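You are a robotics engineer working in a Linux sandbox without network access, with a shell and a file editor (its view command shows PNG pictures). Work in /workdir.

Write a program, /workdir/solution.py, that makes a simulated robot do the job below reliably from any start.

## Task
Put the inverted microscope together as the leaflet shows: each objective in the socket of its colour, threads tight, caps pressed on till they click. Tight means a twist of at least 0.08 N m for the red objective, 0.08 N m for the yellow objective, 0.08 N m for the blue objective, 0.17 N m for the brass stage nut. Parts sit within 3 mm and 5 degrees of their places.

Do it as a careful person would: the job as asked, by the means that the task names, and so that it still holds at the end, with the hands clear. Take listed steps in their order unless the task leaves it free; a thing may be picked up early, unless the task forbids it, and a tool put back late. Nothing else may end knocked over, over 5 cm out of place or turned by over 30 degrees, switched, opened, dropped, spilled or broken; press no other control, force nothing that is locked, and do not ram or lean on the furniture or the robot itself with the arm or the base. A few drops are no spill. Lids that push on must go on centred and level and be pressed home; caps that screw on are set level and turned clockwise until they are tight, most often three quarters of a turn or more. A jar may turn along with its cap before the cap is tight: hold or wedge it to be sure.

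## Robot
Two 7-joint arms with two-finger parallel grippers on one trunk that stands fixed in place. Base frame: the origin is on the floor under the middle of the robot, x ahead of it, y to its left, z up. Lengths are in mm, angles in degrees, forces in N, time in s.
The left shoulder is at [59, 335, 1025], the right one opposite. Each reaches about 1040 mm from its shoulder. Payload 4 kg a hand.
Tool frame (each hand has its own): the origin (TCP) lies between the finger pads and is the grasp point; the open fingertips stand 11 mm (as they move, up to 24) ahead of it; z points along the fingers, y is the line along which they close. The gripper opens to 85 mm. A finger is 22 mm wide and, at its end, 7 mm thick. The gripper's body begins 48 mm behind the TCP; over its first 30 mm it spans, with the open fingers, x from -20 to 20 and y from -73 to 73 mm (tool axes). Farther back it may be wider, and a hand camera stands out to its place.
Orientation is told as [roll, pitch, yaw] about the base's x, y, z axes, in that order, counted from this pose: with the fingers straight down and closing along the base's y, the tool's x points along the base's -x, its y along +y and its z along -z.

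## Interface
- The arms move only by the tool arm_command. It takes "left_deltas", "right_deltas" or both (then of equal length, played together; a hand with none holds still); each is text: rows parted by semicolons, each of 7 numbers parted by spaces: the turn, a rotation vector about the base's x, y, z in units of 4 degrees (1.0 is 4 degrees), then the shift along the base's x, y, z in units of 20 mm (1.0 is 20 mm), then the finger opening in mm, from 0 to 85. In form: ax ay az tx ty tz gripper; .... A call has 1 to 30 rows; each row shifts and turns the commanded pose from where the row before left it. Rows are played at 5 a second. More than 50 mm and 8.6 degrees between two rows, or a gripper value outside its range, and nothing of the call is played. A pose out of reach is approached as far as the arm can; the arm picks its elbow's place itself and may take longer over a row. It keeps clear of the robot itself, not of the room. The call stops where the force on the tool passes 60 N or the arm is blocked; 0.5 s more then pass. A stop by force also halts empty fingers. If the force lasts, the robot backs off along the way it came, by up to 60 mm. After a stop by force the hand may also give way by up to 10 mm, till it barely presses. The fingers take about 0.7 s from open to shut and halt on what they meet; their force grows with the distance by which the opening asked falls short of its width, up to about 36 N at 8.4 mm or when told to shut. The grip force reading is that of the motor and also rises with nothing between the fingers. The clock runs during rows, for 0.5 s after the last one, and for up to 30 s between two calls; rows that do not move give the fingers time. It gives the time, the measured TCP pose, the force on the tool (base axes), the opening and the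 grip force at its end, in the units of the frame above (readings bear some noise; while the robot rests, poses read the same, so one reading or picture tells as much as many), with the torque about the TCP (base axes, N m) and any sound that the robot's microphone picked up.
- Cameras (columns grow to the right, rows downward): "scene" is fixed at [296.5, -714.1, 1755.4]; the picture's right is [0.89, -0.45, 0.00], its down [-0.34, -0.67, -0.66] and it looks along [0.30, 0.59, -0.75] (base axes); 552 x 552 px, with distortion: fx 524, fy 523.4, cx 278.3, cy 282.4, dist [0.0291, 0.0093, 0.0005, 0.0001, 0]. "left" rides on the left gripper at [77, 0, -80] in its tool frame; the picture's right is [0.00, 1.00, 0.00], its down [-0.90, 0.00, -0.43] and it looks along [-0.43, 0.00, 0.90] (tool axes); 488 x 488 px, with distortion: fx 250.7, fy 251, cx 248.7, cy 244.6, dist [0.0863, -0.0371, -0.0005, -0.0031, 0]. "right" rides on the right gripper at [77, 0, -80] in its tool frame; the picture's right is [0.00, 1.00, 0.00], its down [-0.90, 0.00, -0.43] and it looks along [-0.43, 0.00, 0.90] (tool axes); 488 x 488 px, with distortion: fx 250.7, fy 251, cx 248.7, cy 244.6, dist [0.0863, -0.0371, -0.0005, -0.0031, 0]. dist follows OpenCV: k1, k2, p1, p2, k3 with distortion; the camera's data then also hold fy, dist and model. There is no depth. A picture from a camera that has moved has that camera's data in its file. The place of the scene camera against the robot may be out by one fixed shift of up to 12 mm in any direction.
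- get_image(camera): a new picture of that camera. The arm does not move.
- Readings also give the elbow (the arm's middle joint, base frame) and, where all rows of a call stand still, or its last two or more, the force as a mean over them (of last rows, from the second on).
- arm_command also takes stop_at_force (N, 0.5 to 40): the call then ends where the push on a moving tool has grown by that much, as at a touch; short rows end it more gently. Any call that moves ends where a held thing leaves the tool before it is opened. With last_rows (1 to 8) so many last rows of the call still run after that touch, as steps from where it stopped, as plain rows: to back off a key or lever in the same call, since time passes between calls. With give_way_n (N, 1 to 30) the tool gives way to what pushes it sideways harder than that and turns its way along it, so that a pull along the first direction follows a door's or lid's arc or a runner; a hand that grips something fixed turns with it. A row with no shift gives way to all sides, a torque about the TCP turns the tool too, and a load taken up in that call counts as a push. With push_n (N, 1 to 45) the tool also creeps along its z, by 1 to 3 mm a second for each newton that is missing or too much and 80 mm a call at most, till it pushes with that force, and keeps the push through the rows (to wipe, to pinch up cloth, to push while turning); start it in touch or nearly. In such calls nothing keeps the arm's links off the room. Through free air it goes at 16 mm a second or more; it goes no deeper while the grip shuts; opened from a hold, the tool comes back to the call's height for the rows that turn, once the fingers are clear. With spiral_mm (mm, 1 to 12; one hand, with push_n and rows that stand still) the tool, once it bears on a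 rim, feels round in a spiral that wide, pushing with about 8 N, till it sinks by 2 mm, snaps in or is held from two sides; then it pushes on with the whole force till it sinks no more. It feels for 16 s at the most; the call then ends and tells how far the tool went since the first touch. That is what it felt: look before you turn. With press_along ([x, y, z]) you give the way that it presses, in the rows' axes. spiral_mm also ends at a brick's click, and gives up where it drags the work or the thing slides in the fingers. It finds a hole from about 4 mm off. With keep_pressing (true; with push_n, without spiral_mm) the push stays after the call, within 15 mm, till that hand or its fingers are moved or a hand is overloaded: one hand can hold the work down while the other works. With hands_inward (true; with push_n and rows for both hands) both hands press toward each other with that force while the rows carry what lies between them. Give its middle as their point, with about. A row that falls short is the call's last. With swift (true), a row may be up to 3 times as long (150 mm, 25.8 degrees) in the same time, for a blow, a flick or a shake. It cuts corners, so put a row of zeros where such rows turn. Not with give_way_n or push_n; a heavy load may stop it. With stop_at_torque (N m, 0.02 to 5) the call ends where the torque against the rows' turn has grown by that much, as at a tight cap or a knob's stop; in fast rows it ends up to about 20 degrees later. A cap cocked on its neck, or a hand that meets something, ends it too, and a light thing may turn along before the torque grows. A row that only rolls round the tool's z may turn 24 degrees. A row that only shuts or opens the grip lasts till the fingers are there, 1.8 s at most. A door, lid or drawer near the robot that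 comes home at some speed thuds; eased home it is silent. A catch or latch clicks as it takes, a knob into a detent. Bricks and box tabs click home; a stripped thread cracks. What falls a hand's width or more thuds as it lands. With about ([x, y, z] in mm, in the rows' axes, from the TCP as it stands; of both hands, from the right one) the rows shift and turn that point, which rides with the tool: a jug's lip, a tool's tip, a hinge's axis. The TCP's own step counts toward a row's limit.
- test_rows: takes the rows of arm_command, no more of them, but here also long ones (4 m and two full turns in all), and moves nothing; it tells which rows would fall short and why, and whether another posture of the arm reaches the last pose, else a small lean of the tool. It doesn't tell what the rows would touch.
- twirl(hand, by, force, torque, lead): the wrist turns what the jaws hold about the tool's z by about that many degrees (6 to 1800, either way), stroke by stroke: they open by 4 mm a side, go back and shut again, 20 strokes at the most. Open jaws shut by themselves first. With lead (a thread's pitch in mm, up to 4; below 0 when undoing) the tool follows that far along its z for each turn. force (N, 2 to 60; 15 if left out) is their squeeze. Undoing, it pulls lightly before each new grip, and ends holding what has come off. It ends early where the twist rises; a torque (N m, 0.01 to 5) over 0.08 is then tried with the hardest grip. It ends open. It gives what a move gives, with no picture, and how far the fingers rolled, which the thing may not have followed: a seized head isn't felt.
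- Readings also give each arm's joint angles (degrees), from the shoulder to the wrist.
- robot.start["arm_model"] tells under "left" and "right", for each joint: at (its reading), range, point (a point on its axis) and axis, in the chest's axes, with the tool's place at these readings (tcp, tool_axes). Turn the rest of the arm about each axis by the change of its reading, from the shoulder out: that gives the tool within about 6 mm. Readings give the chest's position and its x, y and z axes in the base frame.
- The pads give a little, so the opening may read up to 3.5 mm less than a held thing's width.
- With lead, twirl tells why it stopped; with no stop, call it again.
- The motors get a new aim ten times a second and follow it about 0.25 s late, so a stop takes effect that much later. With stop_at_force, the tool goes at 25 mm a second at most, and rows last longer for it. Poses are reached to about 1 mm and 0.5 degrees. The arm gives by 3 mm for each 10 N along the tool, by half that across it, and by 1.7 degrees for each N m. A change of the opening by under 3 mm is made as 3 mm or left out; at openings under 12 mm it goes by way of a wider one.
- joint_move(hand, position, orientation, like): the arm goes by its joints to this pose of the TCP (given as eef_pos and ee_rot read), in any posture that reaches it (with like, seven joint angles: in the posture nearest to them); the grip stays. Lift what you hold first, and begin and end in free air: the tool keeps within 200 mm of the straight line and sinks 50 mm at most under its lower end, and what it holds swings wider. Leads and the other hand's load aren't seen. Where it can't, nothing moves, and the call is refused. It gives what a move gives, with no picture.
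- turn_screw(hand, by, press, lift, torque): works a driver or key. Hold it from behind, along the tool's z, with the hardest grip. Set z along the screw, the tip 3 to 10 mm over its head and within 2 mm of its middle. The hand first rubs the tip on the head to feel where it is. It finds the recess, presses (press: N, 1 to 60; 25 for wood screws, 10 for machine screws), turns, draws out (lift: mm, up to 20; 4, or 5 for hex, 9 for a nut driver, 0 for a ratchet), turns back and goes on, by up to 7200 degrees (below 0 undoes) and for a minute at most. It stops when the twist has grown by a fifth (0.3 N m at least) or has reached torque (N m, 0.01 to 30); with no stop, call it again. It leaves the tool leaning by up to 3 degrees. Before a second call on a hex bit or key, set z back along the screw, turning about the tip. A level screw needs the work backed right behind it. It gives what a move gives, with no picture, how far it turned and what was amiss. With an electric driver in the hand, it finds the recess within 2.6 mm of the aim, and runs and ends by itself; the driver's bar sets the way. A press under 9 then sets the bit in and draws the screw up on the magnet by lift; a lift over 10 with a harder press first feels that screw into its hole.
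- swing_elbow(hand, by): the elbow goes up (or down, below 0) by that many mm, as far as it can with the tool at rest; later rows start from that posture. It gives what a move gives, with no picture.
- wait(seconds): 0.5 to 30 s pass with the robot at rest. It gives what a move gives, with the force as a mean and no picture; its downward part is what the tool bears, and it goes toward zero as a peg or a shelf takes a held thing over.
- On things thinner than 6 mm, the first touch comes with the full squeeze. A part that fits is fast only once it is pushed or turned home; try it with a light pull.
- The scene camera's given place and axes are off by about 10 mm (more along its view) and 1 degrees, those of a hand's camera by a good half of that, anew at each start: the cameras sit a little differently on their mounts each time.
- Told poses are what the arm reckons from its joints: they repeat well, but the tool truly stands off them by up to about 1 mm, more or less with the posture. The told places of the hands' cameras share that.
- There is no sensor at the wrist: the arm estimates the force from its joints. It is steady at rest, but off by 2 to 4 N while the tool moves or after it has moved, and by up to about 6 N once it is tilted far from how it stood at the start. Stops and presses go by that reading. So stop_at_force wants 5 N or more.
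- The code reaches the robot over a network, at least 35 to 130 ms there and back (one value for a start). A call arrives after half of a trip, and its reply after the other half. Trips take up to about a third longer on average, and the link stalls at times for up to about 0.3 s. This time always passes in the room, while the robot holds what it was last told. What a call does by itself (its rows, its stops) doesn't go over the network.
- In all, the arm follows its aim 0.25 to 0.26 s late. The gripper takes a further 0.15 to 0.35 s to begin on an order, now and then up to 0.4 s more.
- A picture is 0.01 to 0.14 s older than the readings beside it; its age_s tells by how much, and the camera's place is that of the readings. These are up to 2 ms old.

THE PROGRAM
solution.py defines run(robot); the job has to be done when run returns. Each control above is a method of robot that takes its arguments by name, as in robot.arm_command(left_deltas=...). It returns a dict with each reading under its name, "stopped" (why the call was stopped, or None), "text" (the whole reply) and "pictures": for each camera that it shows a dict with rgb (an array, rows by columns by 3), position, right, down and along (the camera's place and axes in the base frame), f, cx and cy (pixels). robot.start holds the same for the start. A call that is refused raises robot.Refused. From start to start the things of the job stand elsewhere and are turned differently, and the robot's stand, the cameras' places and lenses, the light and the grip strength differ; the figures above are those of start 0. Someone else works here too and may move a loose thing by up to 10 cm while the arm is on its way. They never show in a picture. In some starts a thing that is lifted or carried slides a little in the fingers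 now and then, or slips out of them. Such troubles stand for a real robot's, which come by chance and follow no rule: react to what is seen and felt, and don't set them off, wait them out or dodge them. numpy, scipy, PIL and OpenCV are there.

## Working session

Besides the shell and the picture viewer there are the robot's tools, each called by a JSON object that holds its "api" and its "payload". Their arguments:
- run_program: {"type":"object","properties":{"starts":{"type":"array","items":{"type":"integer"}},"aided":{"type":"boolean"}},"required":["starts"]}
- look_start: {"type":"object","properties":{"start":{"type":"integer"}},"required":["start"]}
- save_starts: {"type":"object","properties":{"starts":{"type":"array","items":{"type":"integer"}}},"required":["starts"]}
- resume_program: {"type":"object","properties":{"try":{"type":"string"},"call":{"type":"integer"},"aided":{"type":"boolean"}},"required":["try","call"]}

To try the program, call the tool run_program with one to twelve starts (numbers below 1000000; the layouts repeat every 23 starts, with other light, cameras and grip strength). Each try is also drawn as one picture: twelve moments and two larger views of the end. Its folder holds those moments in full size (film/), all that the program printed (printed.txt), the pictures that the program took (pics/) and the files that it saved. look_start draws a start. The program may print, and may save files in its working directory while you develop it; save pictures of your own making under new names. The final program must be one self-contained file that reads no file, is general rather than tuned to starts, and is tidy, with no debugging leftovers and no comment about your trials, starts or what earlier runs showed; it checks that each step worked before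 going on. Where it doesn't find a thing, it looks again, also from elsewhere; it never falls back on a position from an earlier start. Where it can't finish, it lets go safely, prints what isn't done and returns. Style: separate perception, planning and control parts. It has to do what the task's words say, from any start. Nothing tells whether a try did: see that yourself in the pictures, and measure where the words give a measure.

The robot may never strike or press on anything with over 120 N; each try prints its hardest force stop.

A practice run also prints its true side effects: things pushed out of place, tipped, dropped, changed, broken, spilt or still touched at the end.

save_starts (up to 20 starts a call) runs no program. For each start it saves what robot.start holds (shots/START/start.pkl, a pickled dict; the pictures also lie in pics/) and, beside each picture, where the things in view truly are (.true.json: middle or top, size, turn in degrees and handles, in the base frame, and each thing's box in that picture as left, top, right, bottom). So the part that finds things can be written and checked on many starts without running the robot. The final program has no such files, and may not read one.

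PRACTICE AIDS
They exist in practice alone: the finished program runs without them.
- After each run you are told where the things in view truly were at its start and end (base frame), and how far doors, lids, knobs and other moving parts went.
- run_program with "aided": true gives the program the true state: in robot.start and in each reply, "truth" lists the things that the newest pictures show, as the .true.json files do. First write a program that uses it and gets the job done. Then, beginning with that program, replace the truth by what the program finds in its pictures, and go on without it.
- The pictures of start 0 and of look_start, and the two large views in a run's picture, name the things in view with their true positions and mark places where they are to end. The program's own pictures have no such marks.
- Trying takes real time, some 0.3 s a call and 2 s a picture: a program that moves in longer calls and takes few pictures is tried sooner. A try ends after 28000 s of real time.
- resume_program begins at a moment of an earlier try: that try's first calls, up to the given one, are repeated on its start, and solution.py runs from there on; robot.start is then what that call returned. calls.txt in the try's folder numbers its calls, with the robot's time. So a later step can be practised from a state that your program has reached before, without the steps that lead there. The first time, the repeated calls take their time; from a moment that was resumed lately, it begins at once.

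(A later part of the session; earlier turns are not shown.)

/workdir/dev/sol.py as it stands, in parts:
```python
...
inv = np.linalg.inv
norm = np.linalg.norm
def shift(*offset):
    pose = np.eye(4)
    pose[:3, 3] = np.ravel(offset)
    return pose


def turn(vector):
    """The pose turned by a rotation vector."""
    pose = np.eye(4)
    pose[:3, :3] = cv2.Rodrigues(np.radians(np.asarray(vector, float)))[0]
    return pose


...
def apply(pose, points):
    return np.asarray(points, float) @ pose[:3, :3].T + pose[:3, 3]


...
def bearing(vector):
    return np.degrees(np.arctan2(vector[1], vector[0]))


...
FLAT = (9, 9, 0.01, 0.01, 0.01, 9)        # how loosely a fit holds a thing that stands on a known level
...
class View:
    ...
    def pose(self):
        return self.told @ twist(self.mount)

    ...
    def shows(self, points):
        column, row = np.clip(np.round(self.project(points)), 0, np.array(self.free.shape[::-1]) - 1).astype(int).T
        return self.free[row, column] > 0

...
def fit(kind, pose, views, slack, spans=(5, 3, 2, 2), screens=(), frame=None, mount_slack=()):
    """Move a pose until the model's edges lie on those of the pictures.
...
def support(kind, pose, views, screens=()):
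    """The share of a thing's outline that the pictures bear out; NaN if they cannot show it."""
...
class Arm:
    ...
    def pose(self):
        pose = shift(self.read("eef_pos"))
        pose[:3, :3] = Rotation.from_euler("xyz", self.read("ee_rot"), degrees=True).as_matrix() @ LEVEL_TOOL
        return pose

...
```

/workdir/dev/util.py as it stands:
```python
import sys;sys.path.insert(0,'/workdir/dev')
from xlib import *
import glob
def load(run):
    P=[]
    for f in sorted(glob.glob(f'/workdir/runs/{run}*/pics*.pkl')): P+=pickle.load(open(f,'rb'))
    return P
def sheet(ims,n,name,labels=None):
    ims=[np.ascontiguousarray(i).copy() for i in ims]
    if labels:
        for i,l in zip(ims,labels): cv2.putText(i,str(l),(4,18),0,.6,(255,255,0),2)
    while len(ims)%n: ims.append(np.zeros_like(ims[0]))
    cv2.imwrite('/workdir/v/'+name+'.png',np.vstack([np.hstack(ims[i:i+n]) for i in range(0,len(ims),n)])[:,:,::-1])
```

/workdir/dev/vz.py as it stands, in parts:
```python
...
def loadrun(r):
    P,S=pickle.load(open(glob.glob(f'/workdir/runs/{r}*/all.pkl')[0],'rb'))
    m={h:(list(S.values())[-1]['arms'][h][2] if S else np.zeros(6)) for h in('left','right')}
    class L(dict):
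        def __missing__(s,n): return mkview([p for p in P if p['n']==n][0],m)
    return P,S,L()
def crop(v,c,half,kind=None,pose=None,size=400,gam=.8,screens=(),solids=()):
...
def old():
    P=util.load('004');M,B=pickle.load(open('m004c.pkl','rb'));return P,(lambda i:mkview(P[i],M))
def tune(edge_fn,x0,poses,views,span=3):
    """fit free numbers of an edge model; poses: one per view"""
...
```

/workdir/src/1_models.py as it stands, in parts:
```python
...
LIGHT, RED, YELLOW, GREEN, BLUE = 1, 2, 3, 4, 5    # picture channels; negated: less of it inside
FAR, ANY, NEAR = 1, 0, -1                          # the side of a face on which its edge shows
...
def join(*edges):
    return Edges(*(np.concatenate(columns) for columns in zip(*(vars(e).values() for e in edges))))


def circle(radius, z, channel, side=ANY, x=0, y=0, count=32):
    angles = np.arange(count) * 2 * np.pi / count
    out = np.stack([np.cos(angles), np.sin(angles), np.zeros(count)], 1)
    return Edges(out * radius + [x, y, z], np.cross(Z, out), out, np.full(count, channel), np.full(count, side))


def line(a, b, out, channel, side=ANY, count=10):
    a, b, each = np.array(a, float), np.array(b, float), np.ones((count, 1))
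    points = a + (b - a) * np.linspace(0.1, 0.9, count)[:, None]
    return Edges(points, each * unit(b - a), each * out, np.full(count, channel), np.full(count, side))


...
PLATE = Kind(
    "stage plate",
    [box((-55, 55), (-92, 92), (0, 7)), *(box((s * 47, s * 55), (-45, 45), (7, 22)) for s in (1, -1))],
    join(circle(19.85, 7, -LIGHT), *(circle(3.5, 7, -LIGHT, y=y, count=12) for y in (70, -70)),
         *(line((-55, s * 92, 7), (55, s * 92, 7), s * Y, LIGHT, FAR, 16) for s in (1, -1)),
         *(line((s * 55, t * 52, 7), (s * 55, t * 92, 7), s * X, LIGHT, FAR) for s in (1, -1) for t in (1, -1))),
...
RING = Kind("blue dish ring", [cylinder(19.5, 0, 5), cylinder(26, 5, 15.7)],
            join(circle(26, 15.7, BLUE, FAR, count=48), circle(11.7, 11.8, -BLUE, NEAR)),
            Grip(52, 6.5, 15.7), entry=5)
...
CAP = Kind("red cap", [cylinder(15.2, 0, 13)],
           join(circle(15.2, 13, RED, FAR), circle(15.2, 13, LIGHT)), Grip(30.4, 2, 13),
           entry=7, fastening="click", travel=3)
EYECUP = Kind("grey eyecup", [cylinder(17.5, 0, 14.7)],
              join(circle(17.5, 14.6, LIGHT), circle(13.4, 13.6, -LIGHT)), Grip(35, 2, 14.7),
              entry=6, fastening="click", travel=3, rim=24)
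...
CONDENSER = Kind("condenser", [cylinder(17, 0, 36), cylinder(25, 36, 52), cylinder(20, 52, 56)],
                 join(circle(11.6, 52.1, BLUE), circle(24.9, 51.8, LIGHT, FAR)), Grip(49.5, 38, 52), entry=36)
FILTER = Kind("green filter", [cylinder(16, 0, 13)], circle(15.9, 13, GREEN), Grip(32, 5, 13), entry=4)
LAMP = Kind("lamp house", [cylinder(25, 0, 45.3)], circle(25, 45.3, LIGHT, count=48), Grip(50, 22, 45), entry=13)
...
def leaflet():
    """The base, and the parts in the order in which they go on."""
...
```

```bash
cd /workdir
cd dev; cat > t6.py <<'E'
from vz import *
r=sys.argv[1];P,S,V=loadrun(r);base,parts=leaflet();ims=[];lab=[]
for i in map(int,sys.argv[2:]):
    N=[p['n'] for p in P if p['tag'].startswith('%d '%i)];k=parts[i].kind
    H=[n for n in N if V[n].p['state'][V[n].p['cam']+'_finger_force']>3]
    v,w=V[H[0]],V[H[1]];p=fit(k,S[i]['things'][i+1][0],[v],FLAT,(7,4,2,2));q=w.tool@inv(v.tool)@p
    c=k.edges.point.mean(0);h=min(k.radius*1.8+8,90)
    ims+=[crop(v,apply(p,c),h,k,p,330),crop(w,apply(q,c),h,k,q,330)];lab+=H[:2]
sheet(ims,4,'a',lab)
E
python t6.py 012_start2 4 7 8 9 10 12
```

```text
(no output)
```

View /workdir/v/a.png

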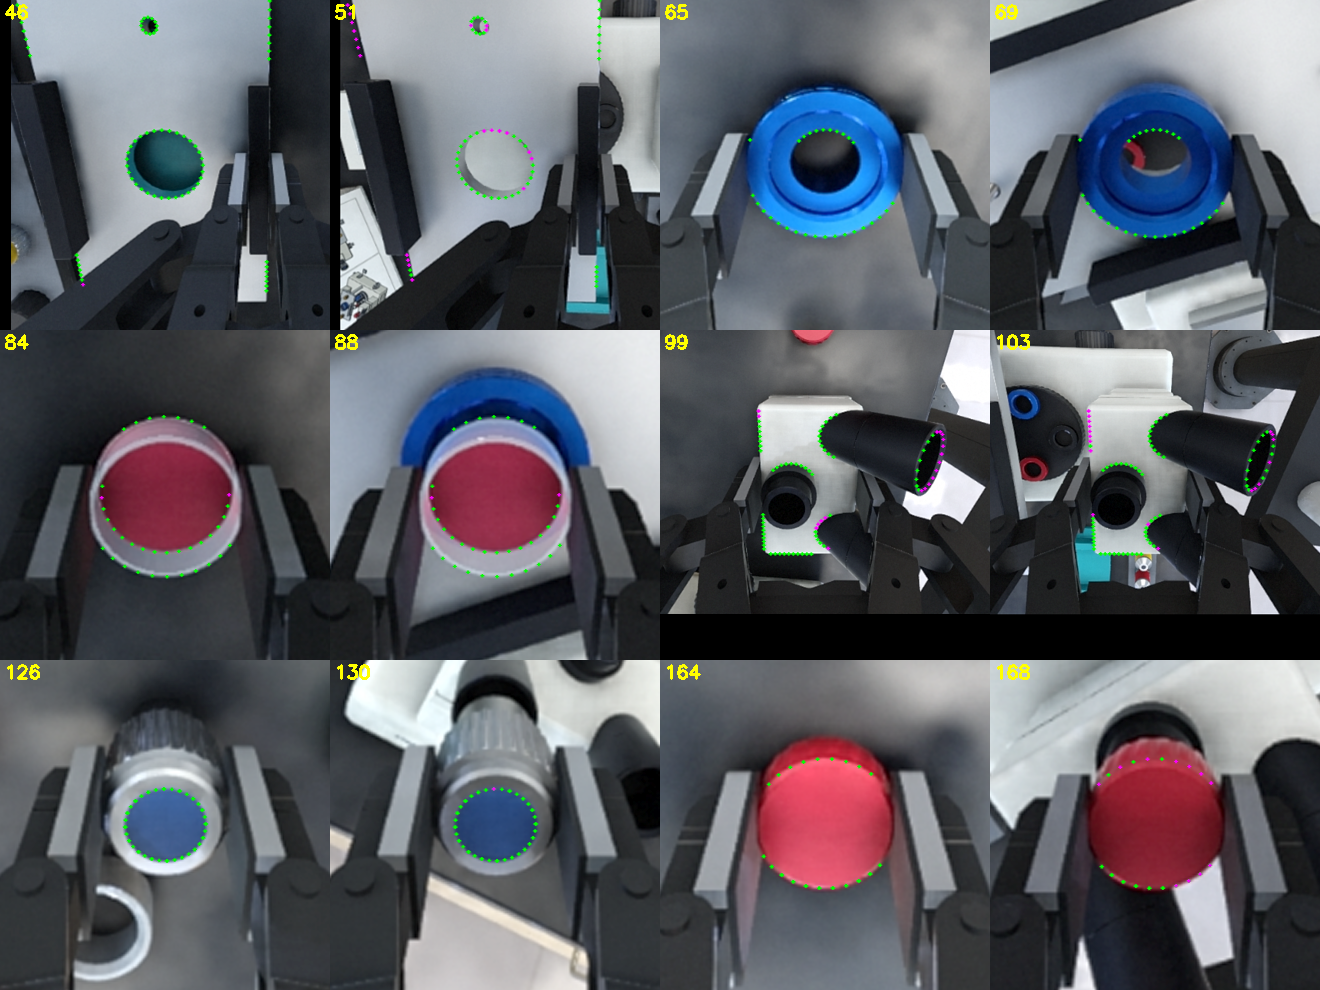

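```bash
cd /workdir/dev; cat > t7.py <<'E'
from vz import *
P,V=old();vs=[V(i) for i in range(17,25)]
p=fit(PLATE,shift(680.3,238.5,914.2)@turn(-15.7*Z),vs,FLAT);print(p[:3,3],bearing(p[:,0]))
def ribs(xi,xo,y,z):
    E=[]
    for s in(1,-1):
        E+=[line((s*xi,-y,z),(s*xi,y,z),-s*X,-LIGHT,FAR),line((s*xi,-y,7),(s*xi,y,7),-s*X,-LIGHT,NEAR)]
        for t in(1,-1):E+=[line((s*xi,t*y,z),(s*xo,t*y,z),t*Y,-LIGHT,FAR,4),line((s*xi,t*y,7),(s*xo,t*y,7),t*Y,-LIGHT,NEAR,4)]
    return join(*E)
tune(lambda xi,y,z:ribs(xi,54,y,z),[46,45,22],[p]*8,vs)
tune(lambda x,y,z,r,yy:join(circle(r,z,-LIGHT,ANY,x,y),circle(3.5,z,-LIGHT,ANY,x,y+yy),circle(3.5,z,-LIGHT,ANY,x,y-yy)),[0,0,7,19.85,70],[p]*8,vs)
def part(r,i,N):
    P,S,V=loadrun(r);k=leaflet()[1][i].kind;vs=[V[n] for n in N];p=fit(k,S[i]['things'][i+1][0],vs,FLAT);return [p]*len(vs),vs
P,S,W=loadrun('012_start2');print([(p['n'],p['tag'][:2]) for p in P if p['tag']])
def allv(k,c,I):
    vs=[V(i) for i in I];vs=[v for v in vs if v.shows(np.array([[*c,910]]))[0] and norm(v.pose[:3,3]-[*c,910])<330];p=fit(k,shift(*c,900),vs,FLAT);vs=[v for v in vs if support(k,p,[v])>.8];print(k.name,len(vs));return [p]*len(vs),vs
a=allv(RING,(758,406),range(25));tune(lambda x,y,r,z,z0,ri,zi,zb:join(circle(r,z,BLUE,FAR,x,y),circle(r,z0,BLUE,NEAR,x,y),circle(ri,zi,-BLUE,NEAR,x,y),circle(ri,zb,-BLUE,FAR,x,y)),[0,0,26,15.7,4,11.7,12,0],*a)
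a=allv(CAP,(485.7,-284.1),range(25,58));tune(lambda x,y,r,z,z0:join(circle(r,z,RED,FAR,x,y),circle(r,z0,RED,NEAR,x,y)),[0,0,15.2,13,0],*a)
a=allv(FILTER,(500.3,-455.3),range(25,58));tune(lambda x,y,r,z,z0:join(circle(r,z,GREEN,FAR,x,y),circle(r,z0,GREEN,NEAR,x,y)),[0,0,16,13,0],*a)
a=allv(LAMP,(615.2,-431),range(25,58));tune(lambda x,y,r,z:circle(r,z,LIGHT,ANY,x,y),[0,0,25,45.3],*a)
a=allv(EYECUP,(513.1,-371.5),range(25,58));tune(lambda x,y,r,z,ri,zi:join(circle(r,z,LIGHT,ANY,x,y),circle(ri,zi,-LIGHT,ANY,x,y)),[0,0,17.5,14.6,13.4,13.6],*a)
ims=[]
for k,c in((LAMP,(615.2,-431)),(EYECUP,(513.1,-371.5)),(CONDENSER,(664.3,-305))):
    ps,vs=allv(k,c,range(25,58));vs.sort(key=lambda v:norm(v.pose[:3,3]-ps[0][:3,3]));ims+=[crop(v,apply(ps[0],(0,0,k.height*.7)),k.radius*1.7,k,ps[0],300) for v in vs[:5]]
sheet(ims,5,'a')
E
python t7.py
```

```text
[679.86 238.32 914.2 ] -16.085523649540313
tune [45.82 44.22 21.48] 103 0.38
tune [-0.1   0.37  7.7  19.78 69.98] 495 0.34
[(42, '4 '), (46, '4 '), (51, '4 '), (59, '4 '), (61, '7 '), (65, '7 '), (69, '7 '), (78, '7 '), (80, '8 '), (84, '8 '), (88, '8 '), (93, '8 '), (95, '9 '), (99, '9 '), (103, '9 '), (115, '9 '), (118, '10'), (120, '10'), (122, '10'), (126, '10'), (130, '10'), (139, '10'), (141, '11'), (145, '11'), (149, '11'), (157, '11'), (160, '12'), (164, '12'), (168, '12'), (190, '12'), (193, '13')]
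blue dish ring 9
tune [ 0.09  0.08 26.   15.39  4.66 11.56 11.59 11.27] 398 0.22
red cap 10
tune [ 0.08 -0.11 15.11 13.64  0.52] 252 0.21
green filter 7
tune [-0.11 -0.   16.06 12.95  0.7 ] 103 0.18
lamp house 1
tune [ 180.64  -69.99   57.12 -107.5 ] 30 0.25
grey eyecup 10
tune [-0.04 -0.07 17.66 14.55 13.13 12.72] 608 0.2
lamp house 1
grey eyecup 10
condenser 13
```

View /workdir/v/a.png

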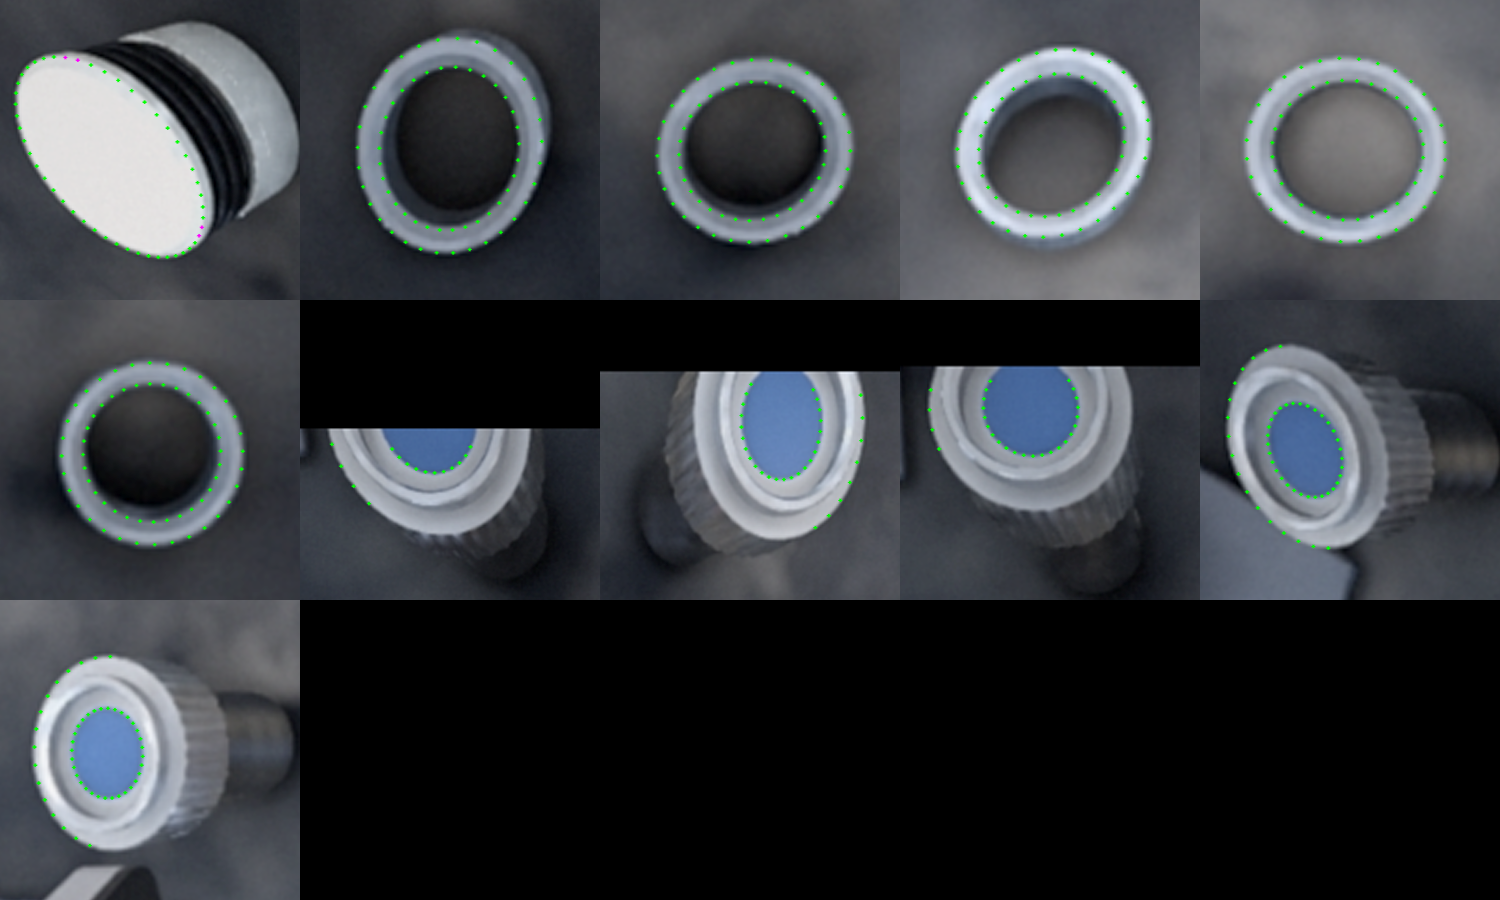

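```bash
cd /workdir && wc -l src/*.py dev/*.py && ls runs | tail -30
```

```text
   115 src/0_head.py
   270 src/1_models.py
   259 src/2_perception.py
   183 src/3_planning.py
   169 src/4_control.py
   226 src/5_job.py
    30 dev/c1.py
    39 dev/c2.py
    17 dev/c3.py
    22 dev/c4.py
    16 dev/e1.py
    23 dev/e2.py
    30 dev/e3.py
    19 dev/e4.py
     3 dev/ed.py
    77 dev/fit0.py
    80 dev/hook.py
  1302 dev/sol.py
    10 dev/t1.py
    10 dev/t2.py
     3 dev/t3.py
    24 dev/t4.py
    12 dev/t5.py
     9 dev/t6.py
    25 dev/t7.py
    13 dev/util.py
    40 dev/vz.py
    83 dev/xlib.py
  3109 total
002_start1
003_start0
004_start0
005_start0
006_start0
007_start0
008_start1
009_start1
010_start1
011_start1
011_start2
012_start0
012_start1
012_start2
```

```bash
cd /workdir && cat src/0_head.py src/1_models.py
```

```text
"""Assemble the inverted microscope in the order of its leaflet.

The file has five parts: the models of the kit and of the hand, perception (edge models fitted to
pictures), planning (reach, clearance, grasps and routes), control (arm moves and contact skills)
and the job, which takes the steps one by one and checks each.

Lengths are in mm and angles in degrees. Poses are 4 x 4 matrices in the robot's base frame.
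"""
import itertools
from dataclasses import dataclass, field, replace
from functools import lru_cache

import cv2
import numpy as np
from scipy.optimize import least_squares
from scipy.spatial.transform import Rotation

# ======================================================================================
# Geometry
# ======================================================================================

X, Y, Z = np.eye(3)
inv = np.linalg.inv
norm = np.linalg.norm


def shift(*offset):
    pose = np.eye(4)
    pose[:3, 3] = np.ravel(offset)
    return pose


def turn(vector):
    """The pose turned by a rotation vector."""
    pose = np.eye(4)
    pose[:3, :3] = cv2.Rodrigues(np.radians(np.asarray(vector, float)))[0]
    return pose


def twist(six):
    return shift(six[:3]) @ turn(six[3:])


def apply(pose, points):
    return np.asarray(points, float) @ pose[:3, :3].T + pose[:3, 3]


def about(frame, motion):
    """A motion given in the axes of a frame, as a motion in the outer axes."""
    return frame @ motion @ inv(frame)


def unit(vector):
    return vector / np.maximum(norm(vector, axis=-1, keepdims=True), 1e-9)


def angle(a, b):
    return np.degrees(np.arccos(np.clip(unit(a) @ unit(b), -1, 1)))


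def bearing(vector):
    return np.degrees(np.arctan2(vector[1], vector[0]))


def difference(a, b):
    """The shift and the rotation vector that lead from pose a to pose b."""
    return b[:3, 3] - a[:3, 3], Rotation.from_matrix(b[:3, :3] @ a[:3, :3].T).as_rotvec(degrees=True)


def between(a, b, shares):
    offset, rotation = difference(a, b)
    return [shift(offset * s) @ about(shift(a[:3, 3]), turn(rotation * s)) @ a for s in shares]


def tip_onto(a, b):
    """The shortest turn that takes direction a to direction b."""
    return turn(unit(np.cross(a, b)) * angle(a, b))


@dataclass
class Solid:
    """A box, or a cylinder along z, around the origin of its pose."""
    pose: np.ndarray
    half: np.ndarray
    round: bool = False

    def at(self, pose):
        return Solid(pose @ self.pose, self.half, self.round)

    def distance(self, points):
        local = np.abs((points - self.pose[:3, 3]) @ self.pose[:3, :3])
        if self.round:
            over = np.stack([np.hypot(local[:, 0], local[:, 1]), local[:, 2]], 1) - self.half[1:]
        else:
            over = local - self.half
        return norm(np.maximum(over, 0), axis=1) + np.minimum(over.max(1), 0)

    def surface(self, spacing):
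        axes = [np.linspace(-1, 1, int(2 * h / spacing) + 2) for h in self.half]
        grid = np.stack(np.meshgrid(*axes), -1).reshape(-1, 3)
        grid = grid[np.abs(grid).max(1) == 1]
        if self.round:
            grid[:, :2] = unit(grid[:, :2]) * np.abs(grid[:, :2]).max(1, keepdims=True)
        return apply(self.pose, grid * self.half)


def box(x, y, z):
    spans = np.array([x, y, z], float)
    return Solid(shift(spans.mean(1)), np.abs(spans[:, 1] - spans[:, 0]) / 2)


def cylinder(radius, low, high, x=0, y=0):
    return Solid(shift(x, y, (low + high) / 2), np.array([radius, radius, (high - low) / 2]), True)


# ======================================================================================
# Models
# ======================================================================================

LIGHT, RED, YELLOW, GREEN, BLUE = 1, 2, 3, 4, 5    # picture channels; negated: less of it inside
FAR, ANY, NEAR = 1, 0, -1                          # the side of a face on which its edge shows


@dataclass
class Edges:
    """Sample points on outlines: where, along what, which way is out, and how they show."""
    point: np.ndarray
    along: np.ndarray
    out: np.ndarray
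    channel: np.ndarray
    side: np.ndarray

    def at(self, pose):
        axes = pose[:3, :3].T
        return Edges(apply(pose, self.point), self.along @ axes, self.out @ axes, self.channel, self.side)

    def __getitem__(self, chosen):
        return Edges(*(column[chosen] for column in vars(self).values()))

    def __len__(self):
        return len(self.point)


def join(*edges):
    return Edges(*(np.concatenate(columns) for columns in zip(*(vars(e).values() for e in edges))))


def circle(radius, z, channel, side=ANY, x=0, y=0, count=32):
    angles = np.arange(count) * 2 * np.pi / count
    out = np.stack([np.cos(angles), np.sin(angles), np.zeros(count)], 1)
    return Edges(out * radius + [x, y, z], np.cross(Z, out), out, np.full(count, channel), np.full(count, side))


def line(a, b, out, channel, side=ANY, count=10):
    a, b, each = np.array(a, float), np.array(b, float), np.ones((count, 1))
    points = a + (b - a) * np.linspace(0.1, 0.9, count)[:, None]
    return Edges(points, each * unit(b - a), each * out, np.full(count, channel), np.full(count, side))


def rectangle(x, half_x, half_y, z, channel, side=ANY):
    corners = [np.array([x + i * half_x, j * half_y, z]) for i, j in ((1, -1), (1, 1), (-1, 1), (-1, -1))]
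    return join(*(line(corners[i], corners[(i + 1) % 4], out, channel, side)
                  for i, out in enumerate((X, Y, -X, -Y))))


@dataclass
class Grip:
    """Where the pads take a part: between two heights, on a vertical line at x."""
    width: float
    low: float
    high: float
    x: float = 0
    headings: tuple = (0,)
    lean: int = 65           # how far the tool may lean from the part's axis

    @property
    def wide(self):
        """The opening on the way to the part."""
        return self.width + 16

    @property
    def loose(self):
        """The opening that lets it go."""
        return self.width + 9


@dataclass(eq=False)
class Kind:
    """The shape and looks of a part. Its origin is under its middle, z is the way it lifts off."""
    name: str
    solids: list
    edges: Edges
    grip: Grip = None
    walls: tuple = ()        # (cylinder, channel) pairs whose side outlines show
    symmetry: int = 0        # how many headings look alike; 0 for a round part
    entry: float = 0         # how far above its seat it first meets its partner
    level: float = 0         # the height of its foot above the bench where it is kept
    stand: Solid = None      # what it is kept on
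    lift: float = 24         # how far it has to rise straight from where it is kept
    fastening: str = "set"   # "set", "screw" or "click"
    travel: float = 0        # how far it sinks while it is fastened
    rim: float = 0           # the opening at which the fingertips bear on its top

    @property
    def height(self):
        return max(s.surface(20)[:, 2].max() for s in self.solids)

    @property
    def radius(self):
        return max(norm(s.surface(20)[:, :2], axis=1).max() for s in self.solids)


BENCH = 900                  # nominal height of the bench top
AXIS = 33                    # the optical axis lies this far behind the turret's middle
SOCKETS = {RED: (0, 33), YELLOW: (33, 0), BLUE: (0, -33), -LIGHT: (-33, 0)}
RACK = cylinder(29, -6.5, 4)    # the piece of the rack around one of its holes
TUBES = [shift(-46.3, y, 71.3) @ turn(-40 * Y) for y in (31, -31)]

BASE = Kind(
    "microscope base",
    [box((-140, 160), (-85, 85), (0, 58)), box((-137, -79), (-48, 48), (58, 97)),
     box((-123, -93), (-25, 25), (97, 105)), box((112, 156), (-28, 28), (58, 113.5)),
     box((-80, -38), (-114, 114), (8, 52)), box((95, 127), (-114, 114), (0, 35)), cylinder(50, 58, 70.5),
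     *(cylinder(14, 70, 76, *at) for at in SOCKETS.values()),
     *(cylinder(r, 58, top, AXIS, y) for y in (70, -70) for r, top in ((9, 128), (3, 146.5)))],
    join(*(circle(r, 76, sign * colour, ANY, *SOCKETS[colour])
           for colour in (RED, YELLOW, BLUE) for r, sign in ((13.8, 1), (7.85, -1))),
         circle(49.4, 70.5, -LIGHT, FAR, count=48),
         rectangle(134, 12.1, 16.1, 113.5, -LIGHT), rectangle(134, 22.2, 28.2, 113.5, LIGHT, FAR)),
    symmetry=1)


def objective(name, colour, height):
    return Kind(
        name, [cylinder(7.5, 0, 4), cylinder(12, 4, 15), cylinder(11.5, 15, height)],
        join(circle(3.2, height, -LIGHT), circle(11.5, height - 5.7, -colour, NEAR), circle(11.55, 14.1, colour, NEAR)),
        Grip(23, height - 17, height - 4), walls=((cylinder(11.5, 14, height - 10), colour),),
        entry=4, level=6.5, stand=RACK, fastening="screw", travel=3)


def tube_foot(tube):
    """The far end of the ellipse in which an eyepiece tube leaves the top of the head."""
    rim, axis = circle(14.5, 0, -LIGHT).at(tube), tube[:3, 2]
    rim = rim[rim.out[:, 0] > 0.3]
    rim.point -= np.outer(rim.point[:, 2] - 43.4, axis / axis[2])
    rim.along -= np.outer(rim.along[:, 2], axis / axis[2])
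    rim.out = np.cross(unit(rim.along), Z)
    return rim


OBJECTIVES = {RED: objective("red objective", RED, 32.8),
              YELLOW: objective("yellow objective", YELLOW, 41.8),
              BLUE: objective("blue objective", BLUE, 48.8)}
STOPPER = Kind("black socket stopper", [cylinder(7.5, 0, 4), cylinder(11.4, 4, 19)],
               join(circle(11.3, 19, -LIGHT, FAR), circle(11.2, 4.7, -LIGHT, NEAR)), Grip(22.5, 7.5, 19),
               walls=((cylinder(11.3, 5, 19), -LIGHT),), entry=4, level=6.5, stand=RACK,
               fastening="click", travel=1.3)
PLATE = Kind(
    "stage plate",
    [box((-55, 55), (-92, 92), (0, 7)), *(box((s * 47, s * 55), (-45, 45), (7, 22)) for s in (1, -1))],
    join(circle(19.85, 7, -LIGHT), *(circle(3.5, 7, -LIGHT, y=y, count=12) for y in (70, -70)),
         *(line((-55, s * 92, 7), (55, s * 92, 7), s * Y, LIGHT, FAR, 16) for s in (1, -1)),
         *(line((s * 55, t * 52, 7), (s * 55, t * 92, 7), s * X, LIGHT, FAR) for s in (1, -1) for t in (1, -1))),
    Grip(9.5, 8.5, 22, -51, (90, -90)), symmetry=2, entry=18.5,
    level=14.2, stand=box((-62, 62), (-65, 65), (-14, 0)))
NUT = Kind("brass stage nut", [cylinder(8, 0, 4), cylinder(12.5, 4, 16)],
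           join(circle(12.35, 16, YELLOW), circle(3, 16, -YELLOW, count=16)), Grip(24.5, 4, 16),
           entry=11.5, fastening="screw", travel=6)
RING = Kind("blue dish ring", [cylinder(19.5, 0, 5), cylinder(26, 5, 15.7)],
            join(circle(26, 15.7, BLUE, FAR, count=48), circle(11.7, 11.8, -BLUE, NEAR)),
            Grip(52, 6.5, 15.7), entry=5)
DISH = Kind("pink culture dish", [cylinder(18, 0, 13)],
            join(circle(18.1, 13, LIGHT, FAR), circle(18, 0, LIGHT, NEAR), circle(15.5, 7, RED, FAR)),
            Grip(36, 5.2, 13), entry=4)
HEAD = Kind(
    "binocular head",
    [box((-28, 28), (-48, 48), (0, 43.4)), cylinder(14.4, 43, 61, 11.2),
     *(cylinder(15, -45, 0).at(tube) for tube in TUBES)],
    join(*(line((27.9, s * 16, 43.4), (27.9, s * 47, 43.4), X, LIGHT, FAR) for s in (1, -1)),
         *(line((-5, s * 47.7, 43.4), (27, s * 47.7, 43.4), s * Y, LIGHT, FAR) for s in (1, -1)),
         line((-27.9, -14, 43.4), (-27.9, 14, 43.4), -X, LIGHT, FAR),
         circle(14.4, 43.4, -LIGHT, NEAR, 11.2), *(tube_foot(tube) for tube in TUBES),
         *(circle(12.1, 0, -LIGHT, count=20).at(tube) for tube in TUBES)),
    Grip(56, 24, 43, 0, (90, -90), 10), symmetry=1, entry=8, lift=50)
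EYEPIECE = Kind("eyepiece", [cylinder(11.5, 0, 22), cylinder(15.5, 22, 46), cylinder(12.5, 46, 51.7)],
                join(circle(8.7, 51.7, BLUE), circle(8.7, 51.7, -LIGHT, count=16)), Grip(30.5, 28, 46), entry=22)
CAP = Kind("red cap", [cylinder(15.2, 0, 13)],
           join(circle(15.2, 13, RED, FAR), circle(15.2, 13, LIGHT)), Grip(30.4, 2, 13),
           entry=7, fastening="click", travel=3)
EYECUP = Kind("grey eyecup", [cylinder(17.5, 0, 14.7)],
              join(circle(17.5, 14.6, LIGHT), circle(13.4, 13.6, -LIGHT)), Grip(35, 2, 14.7),
              entry=6, fastening="click", travel=3, rim=24)
PILLAR = Kind(
    "lamp pillar",
    [box((-12, 12), (-16, 16), (0, 40)), box((-15, 15), (-19, 19), (40, 179)),
     box((-75, 0), (-19, 19), (157, 179)), cylinder(28, 163, 180, -101)],
    join(circle(28.1, 180, LIGHT, FAR, -101, count=48)[7:42], circle(17.35, 180, -LIGHT, ANY, -101),
         line((15.1, -19, 179), (15.1, 19, 179), X, LIGHT, FAR),
         *(line((-73, s * 19.1, 179), (12, s * 19.1, 179), s * Y, LIGHT, FAR, 16) for s in (1, -1))),
    Grip(38, 158, 179, -22), symmetry=1, entry=40,
    level=4, stand=box((-28, 28), (-32, 32), (-4, 40)), lift=55)
CONDENSER = Kind("condenser", [cylinder(17, 0, 36), cylinder(25, 36, 52), cylinder(20, 52, 56)],
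                 join(circle(11.6, 52.1, BLUE), circle(24.9, 51.8, LIGHT, FAR)), Grip(49.5, 38, 52), entry=36)
FILTER = Kind("green filter", [cylinder(16, 0, 13)], circle(15.9, 13, GREEN), Grip(32, 5, 13), entry=4)
LAMP = Kind("lamp house", [cylinder(25, 0, 45.3)], circle(25, 45.3, LIGHT, count=48), Grip(50, 22, 45), entry=13)

UNSEEN = box((-200, 200), (-550, 550), (0, 180))
BENCH_TOP = box((-200, 600), (-1500, 1500), (-100, -10))     # in the frame of the microscope's base
BACKDROP = box((0, 300), (-800, 800), (0, 420)).at(shift(165, 0, 0) @ turn(28 * Y))    # the leaflet's ground


@dataclass(eq=False)
class Thing:
    """A part of the kit: where it is, and where it belongs on its parent."""
    kind: Kind
    parent: "Thing" = None
    seat: np.ndarray = None
    pose: np.ndarray = None
    done: bool = False
    views: list = field(default_factory=list)    # pictures of it in its final place

    @property
    def solids(self):
        return [] if self.pose is None else [s.at(self.pose) for s in self.kind.solids]

    @property
    def place(self):
        """Its pose in the finished microscope."""
        return (self.parent.pose if self.parent.done else self.parent.place) @ self.seat


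def leaflet():
    """The base, and the parts in the order in which they go on."""
    base = Thing(BASE, done=True)
    turret = [Thing(STOPPER, base, shift(*SOCKETS[-LIGHT], 72.5))]
    turret += [Thing(kind, base, shift(*SOCKETS[colour], 72.5)) for colour, kind in OBJECTIVES.items()]
    plate = Thing(PLATE, base, shift(AXIS, 0, 128))
    nuts = [Thing(NUT, base, shift(AXIS, y, 135.7)) for y in (-70, 70)]
    ring = Thing(RING, plate, shift(0, 0, 2))
    dish = Thing(DISH, ring, shift(0, 0, 11.8))
    head = Thing(HEAD, base, shift(-108, 0, 97))
    eyepieces = [Thing(EYEPIECE, head, tube @ shift(0, 0, -22)) for tube in TUBES]
    caps = [Thing(CAP, head, shift(11.2, 0, 54))] + [Thing(EYECUP, e, shift(0, 0, 46)) for e in eyepieces]
    pillar = Thing(PILLAR, base, shift(134, 0, 73.5))
    condenser = Thing(CONDENSER, pillar, shift(-101, 0, 144))
    top = [Thing(FILTER, condenser, shift(0, 0, 52)), Thing(LAMP, condenser, shift(0, 0, 52))]
    return base, [*turret, plate, *nuts, ring, dish, head, *eyepieces, *caps, pillar, condenser, *top]


SHOULDERS = {"left": np.array([59, 335, 1025.]), "right": np.array([59, -335, 1025.])}
UPPER_ARM, FOREARM, HAND = 420.8, 314.4, 309.5
CAMERA = shift(77, 0, -80) @ turn(-25.4 * Y) @ turn(90 * Z)    # in the tool's frame
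PALM = box((-20, 20), (-42, 42), (-90, -48))
OPEN = 85
PAD = 11                                                       # half a finger's width


def fingertip(opening):
    """How far the fingertips stand ahead of the TCP."""
    return 11 + 57.15 * (np.sqrt(1 - (opening / 114.3 - 0.096) ** 2) - 0.763)


def finger_solids(opening):
    """Both fingers with their links, in the tool's frame, each with the berth it is given."""
    tip, y = fingertip(opening), opening / 2
    knuckle, pivot = np.array([0, y + 22, tip - 44]), np.array([0, 64, -88])
    link = shift(knuckle) @ tip_onto(Z, pivot - knuckle)
    finger = [(box((-PAD, PAD), (y, y + 7), (tip - 44, tip)), 0),
              (box((-8, 8), (y + 7, y + 13.5), (tip - 40, tip - 7)), 1),
              (box((-8, 8), (y + 7, y + 26), (tip - 50, tip - 38)), 2),
              (box((-14, 14), (y + 1, y + 15), (tip - 70, tip - 46)), 1),
              (box((-10, 10), (-6, 6), (0, norm(pivot - knuckle))).at(link), 3)]
    return finger + [(solid.at(turn(180 * Z)), berth) for solid, berth in finger]


@lru_cache(maxsize=None)
def hand_points(opening):
    """Points on the hand's skin in the tool's frame, and the berth that each is given."""
    body = [PALM, cylinder(40, -150, -90), cylinder(48, -350, -150),
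            box((-22, 22), (-14, 14), (-35, 4)).at(CAMERA), box((40, 85), (-48, 48), (-205, -145))]
    skins = [(solid.surface(6), berth) for solid, berth in finger_solids(opening)]
    skins += [(solid.surface(20), 10) for solid in body]
    return np.vstack([p for p, _ in skins]), np.concatenate([np.full(len(p), b) for p, b in skins])
```

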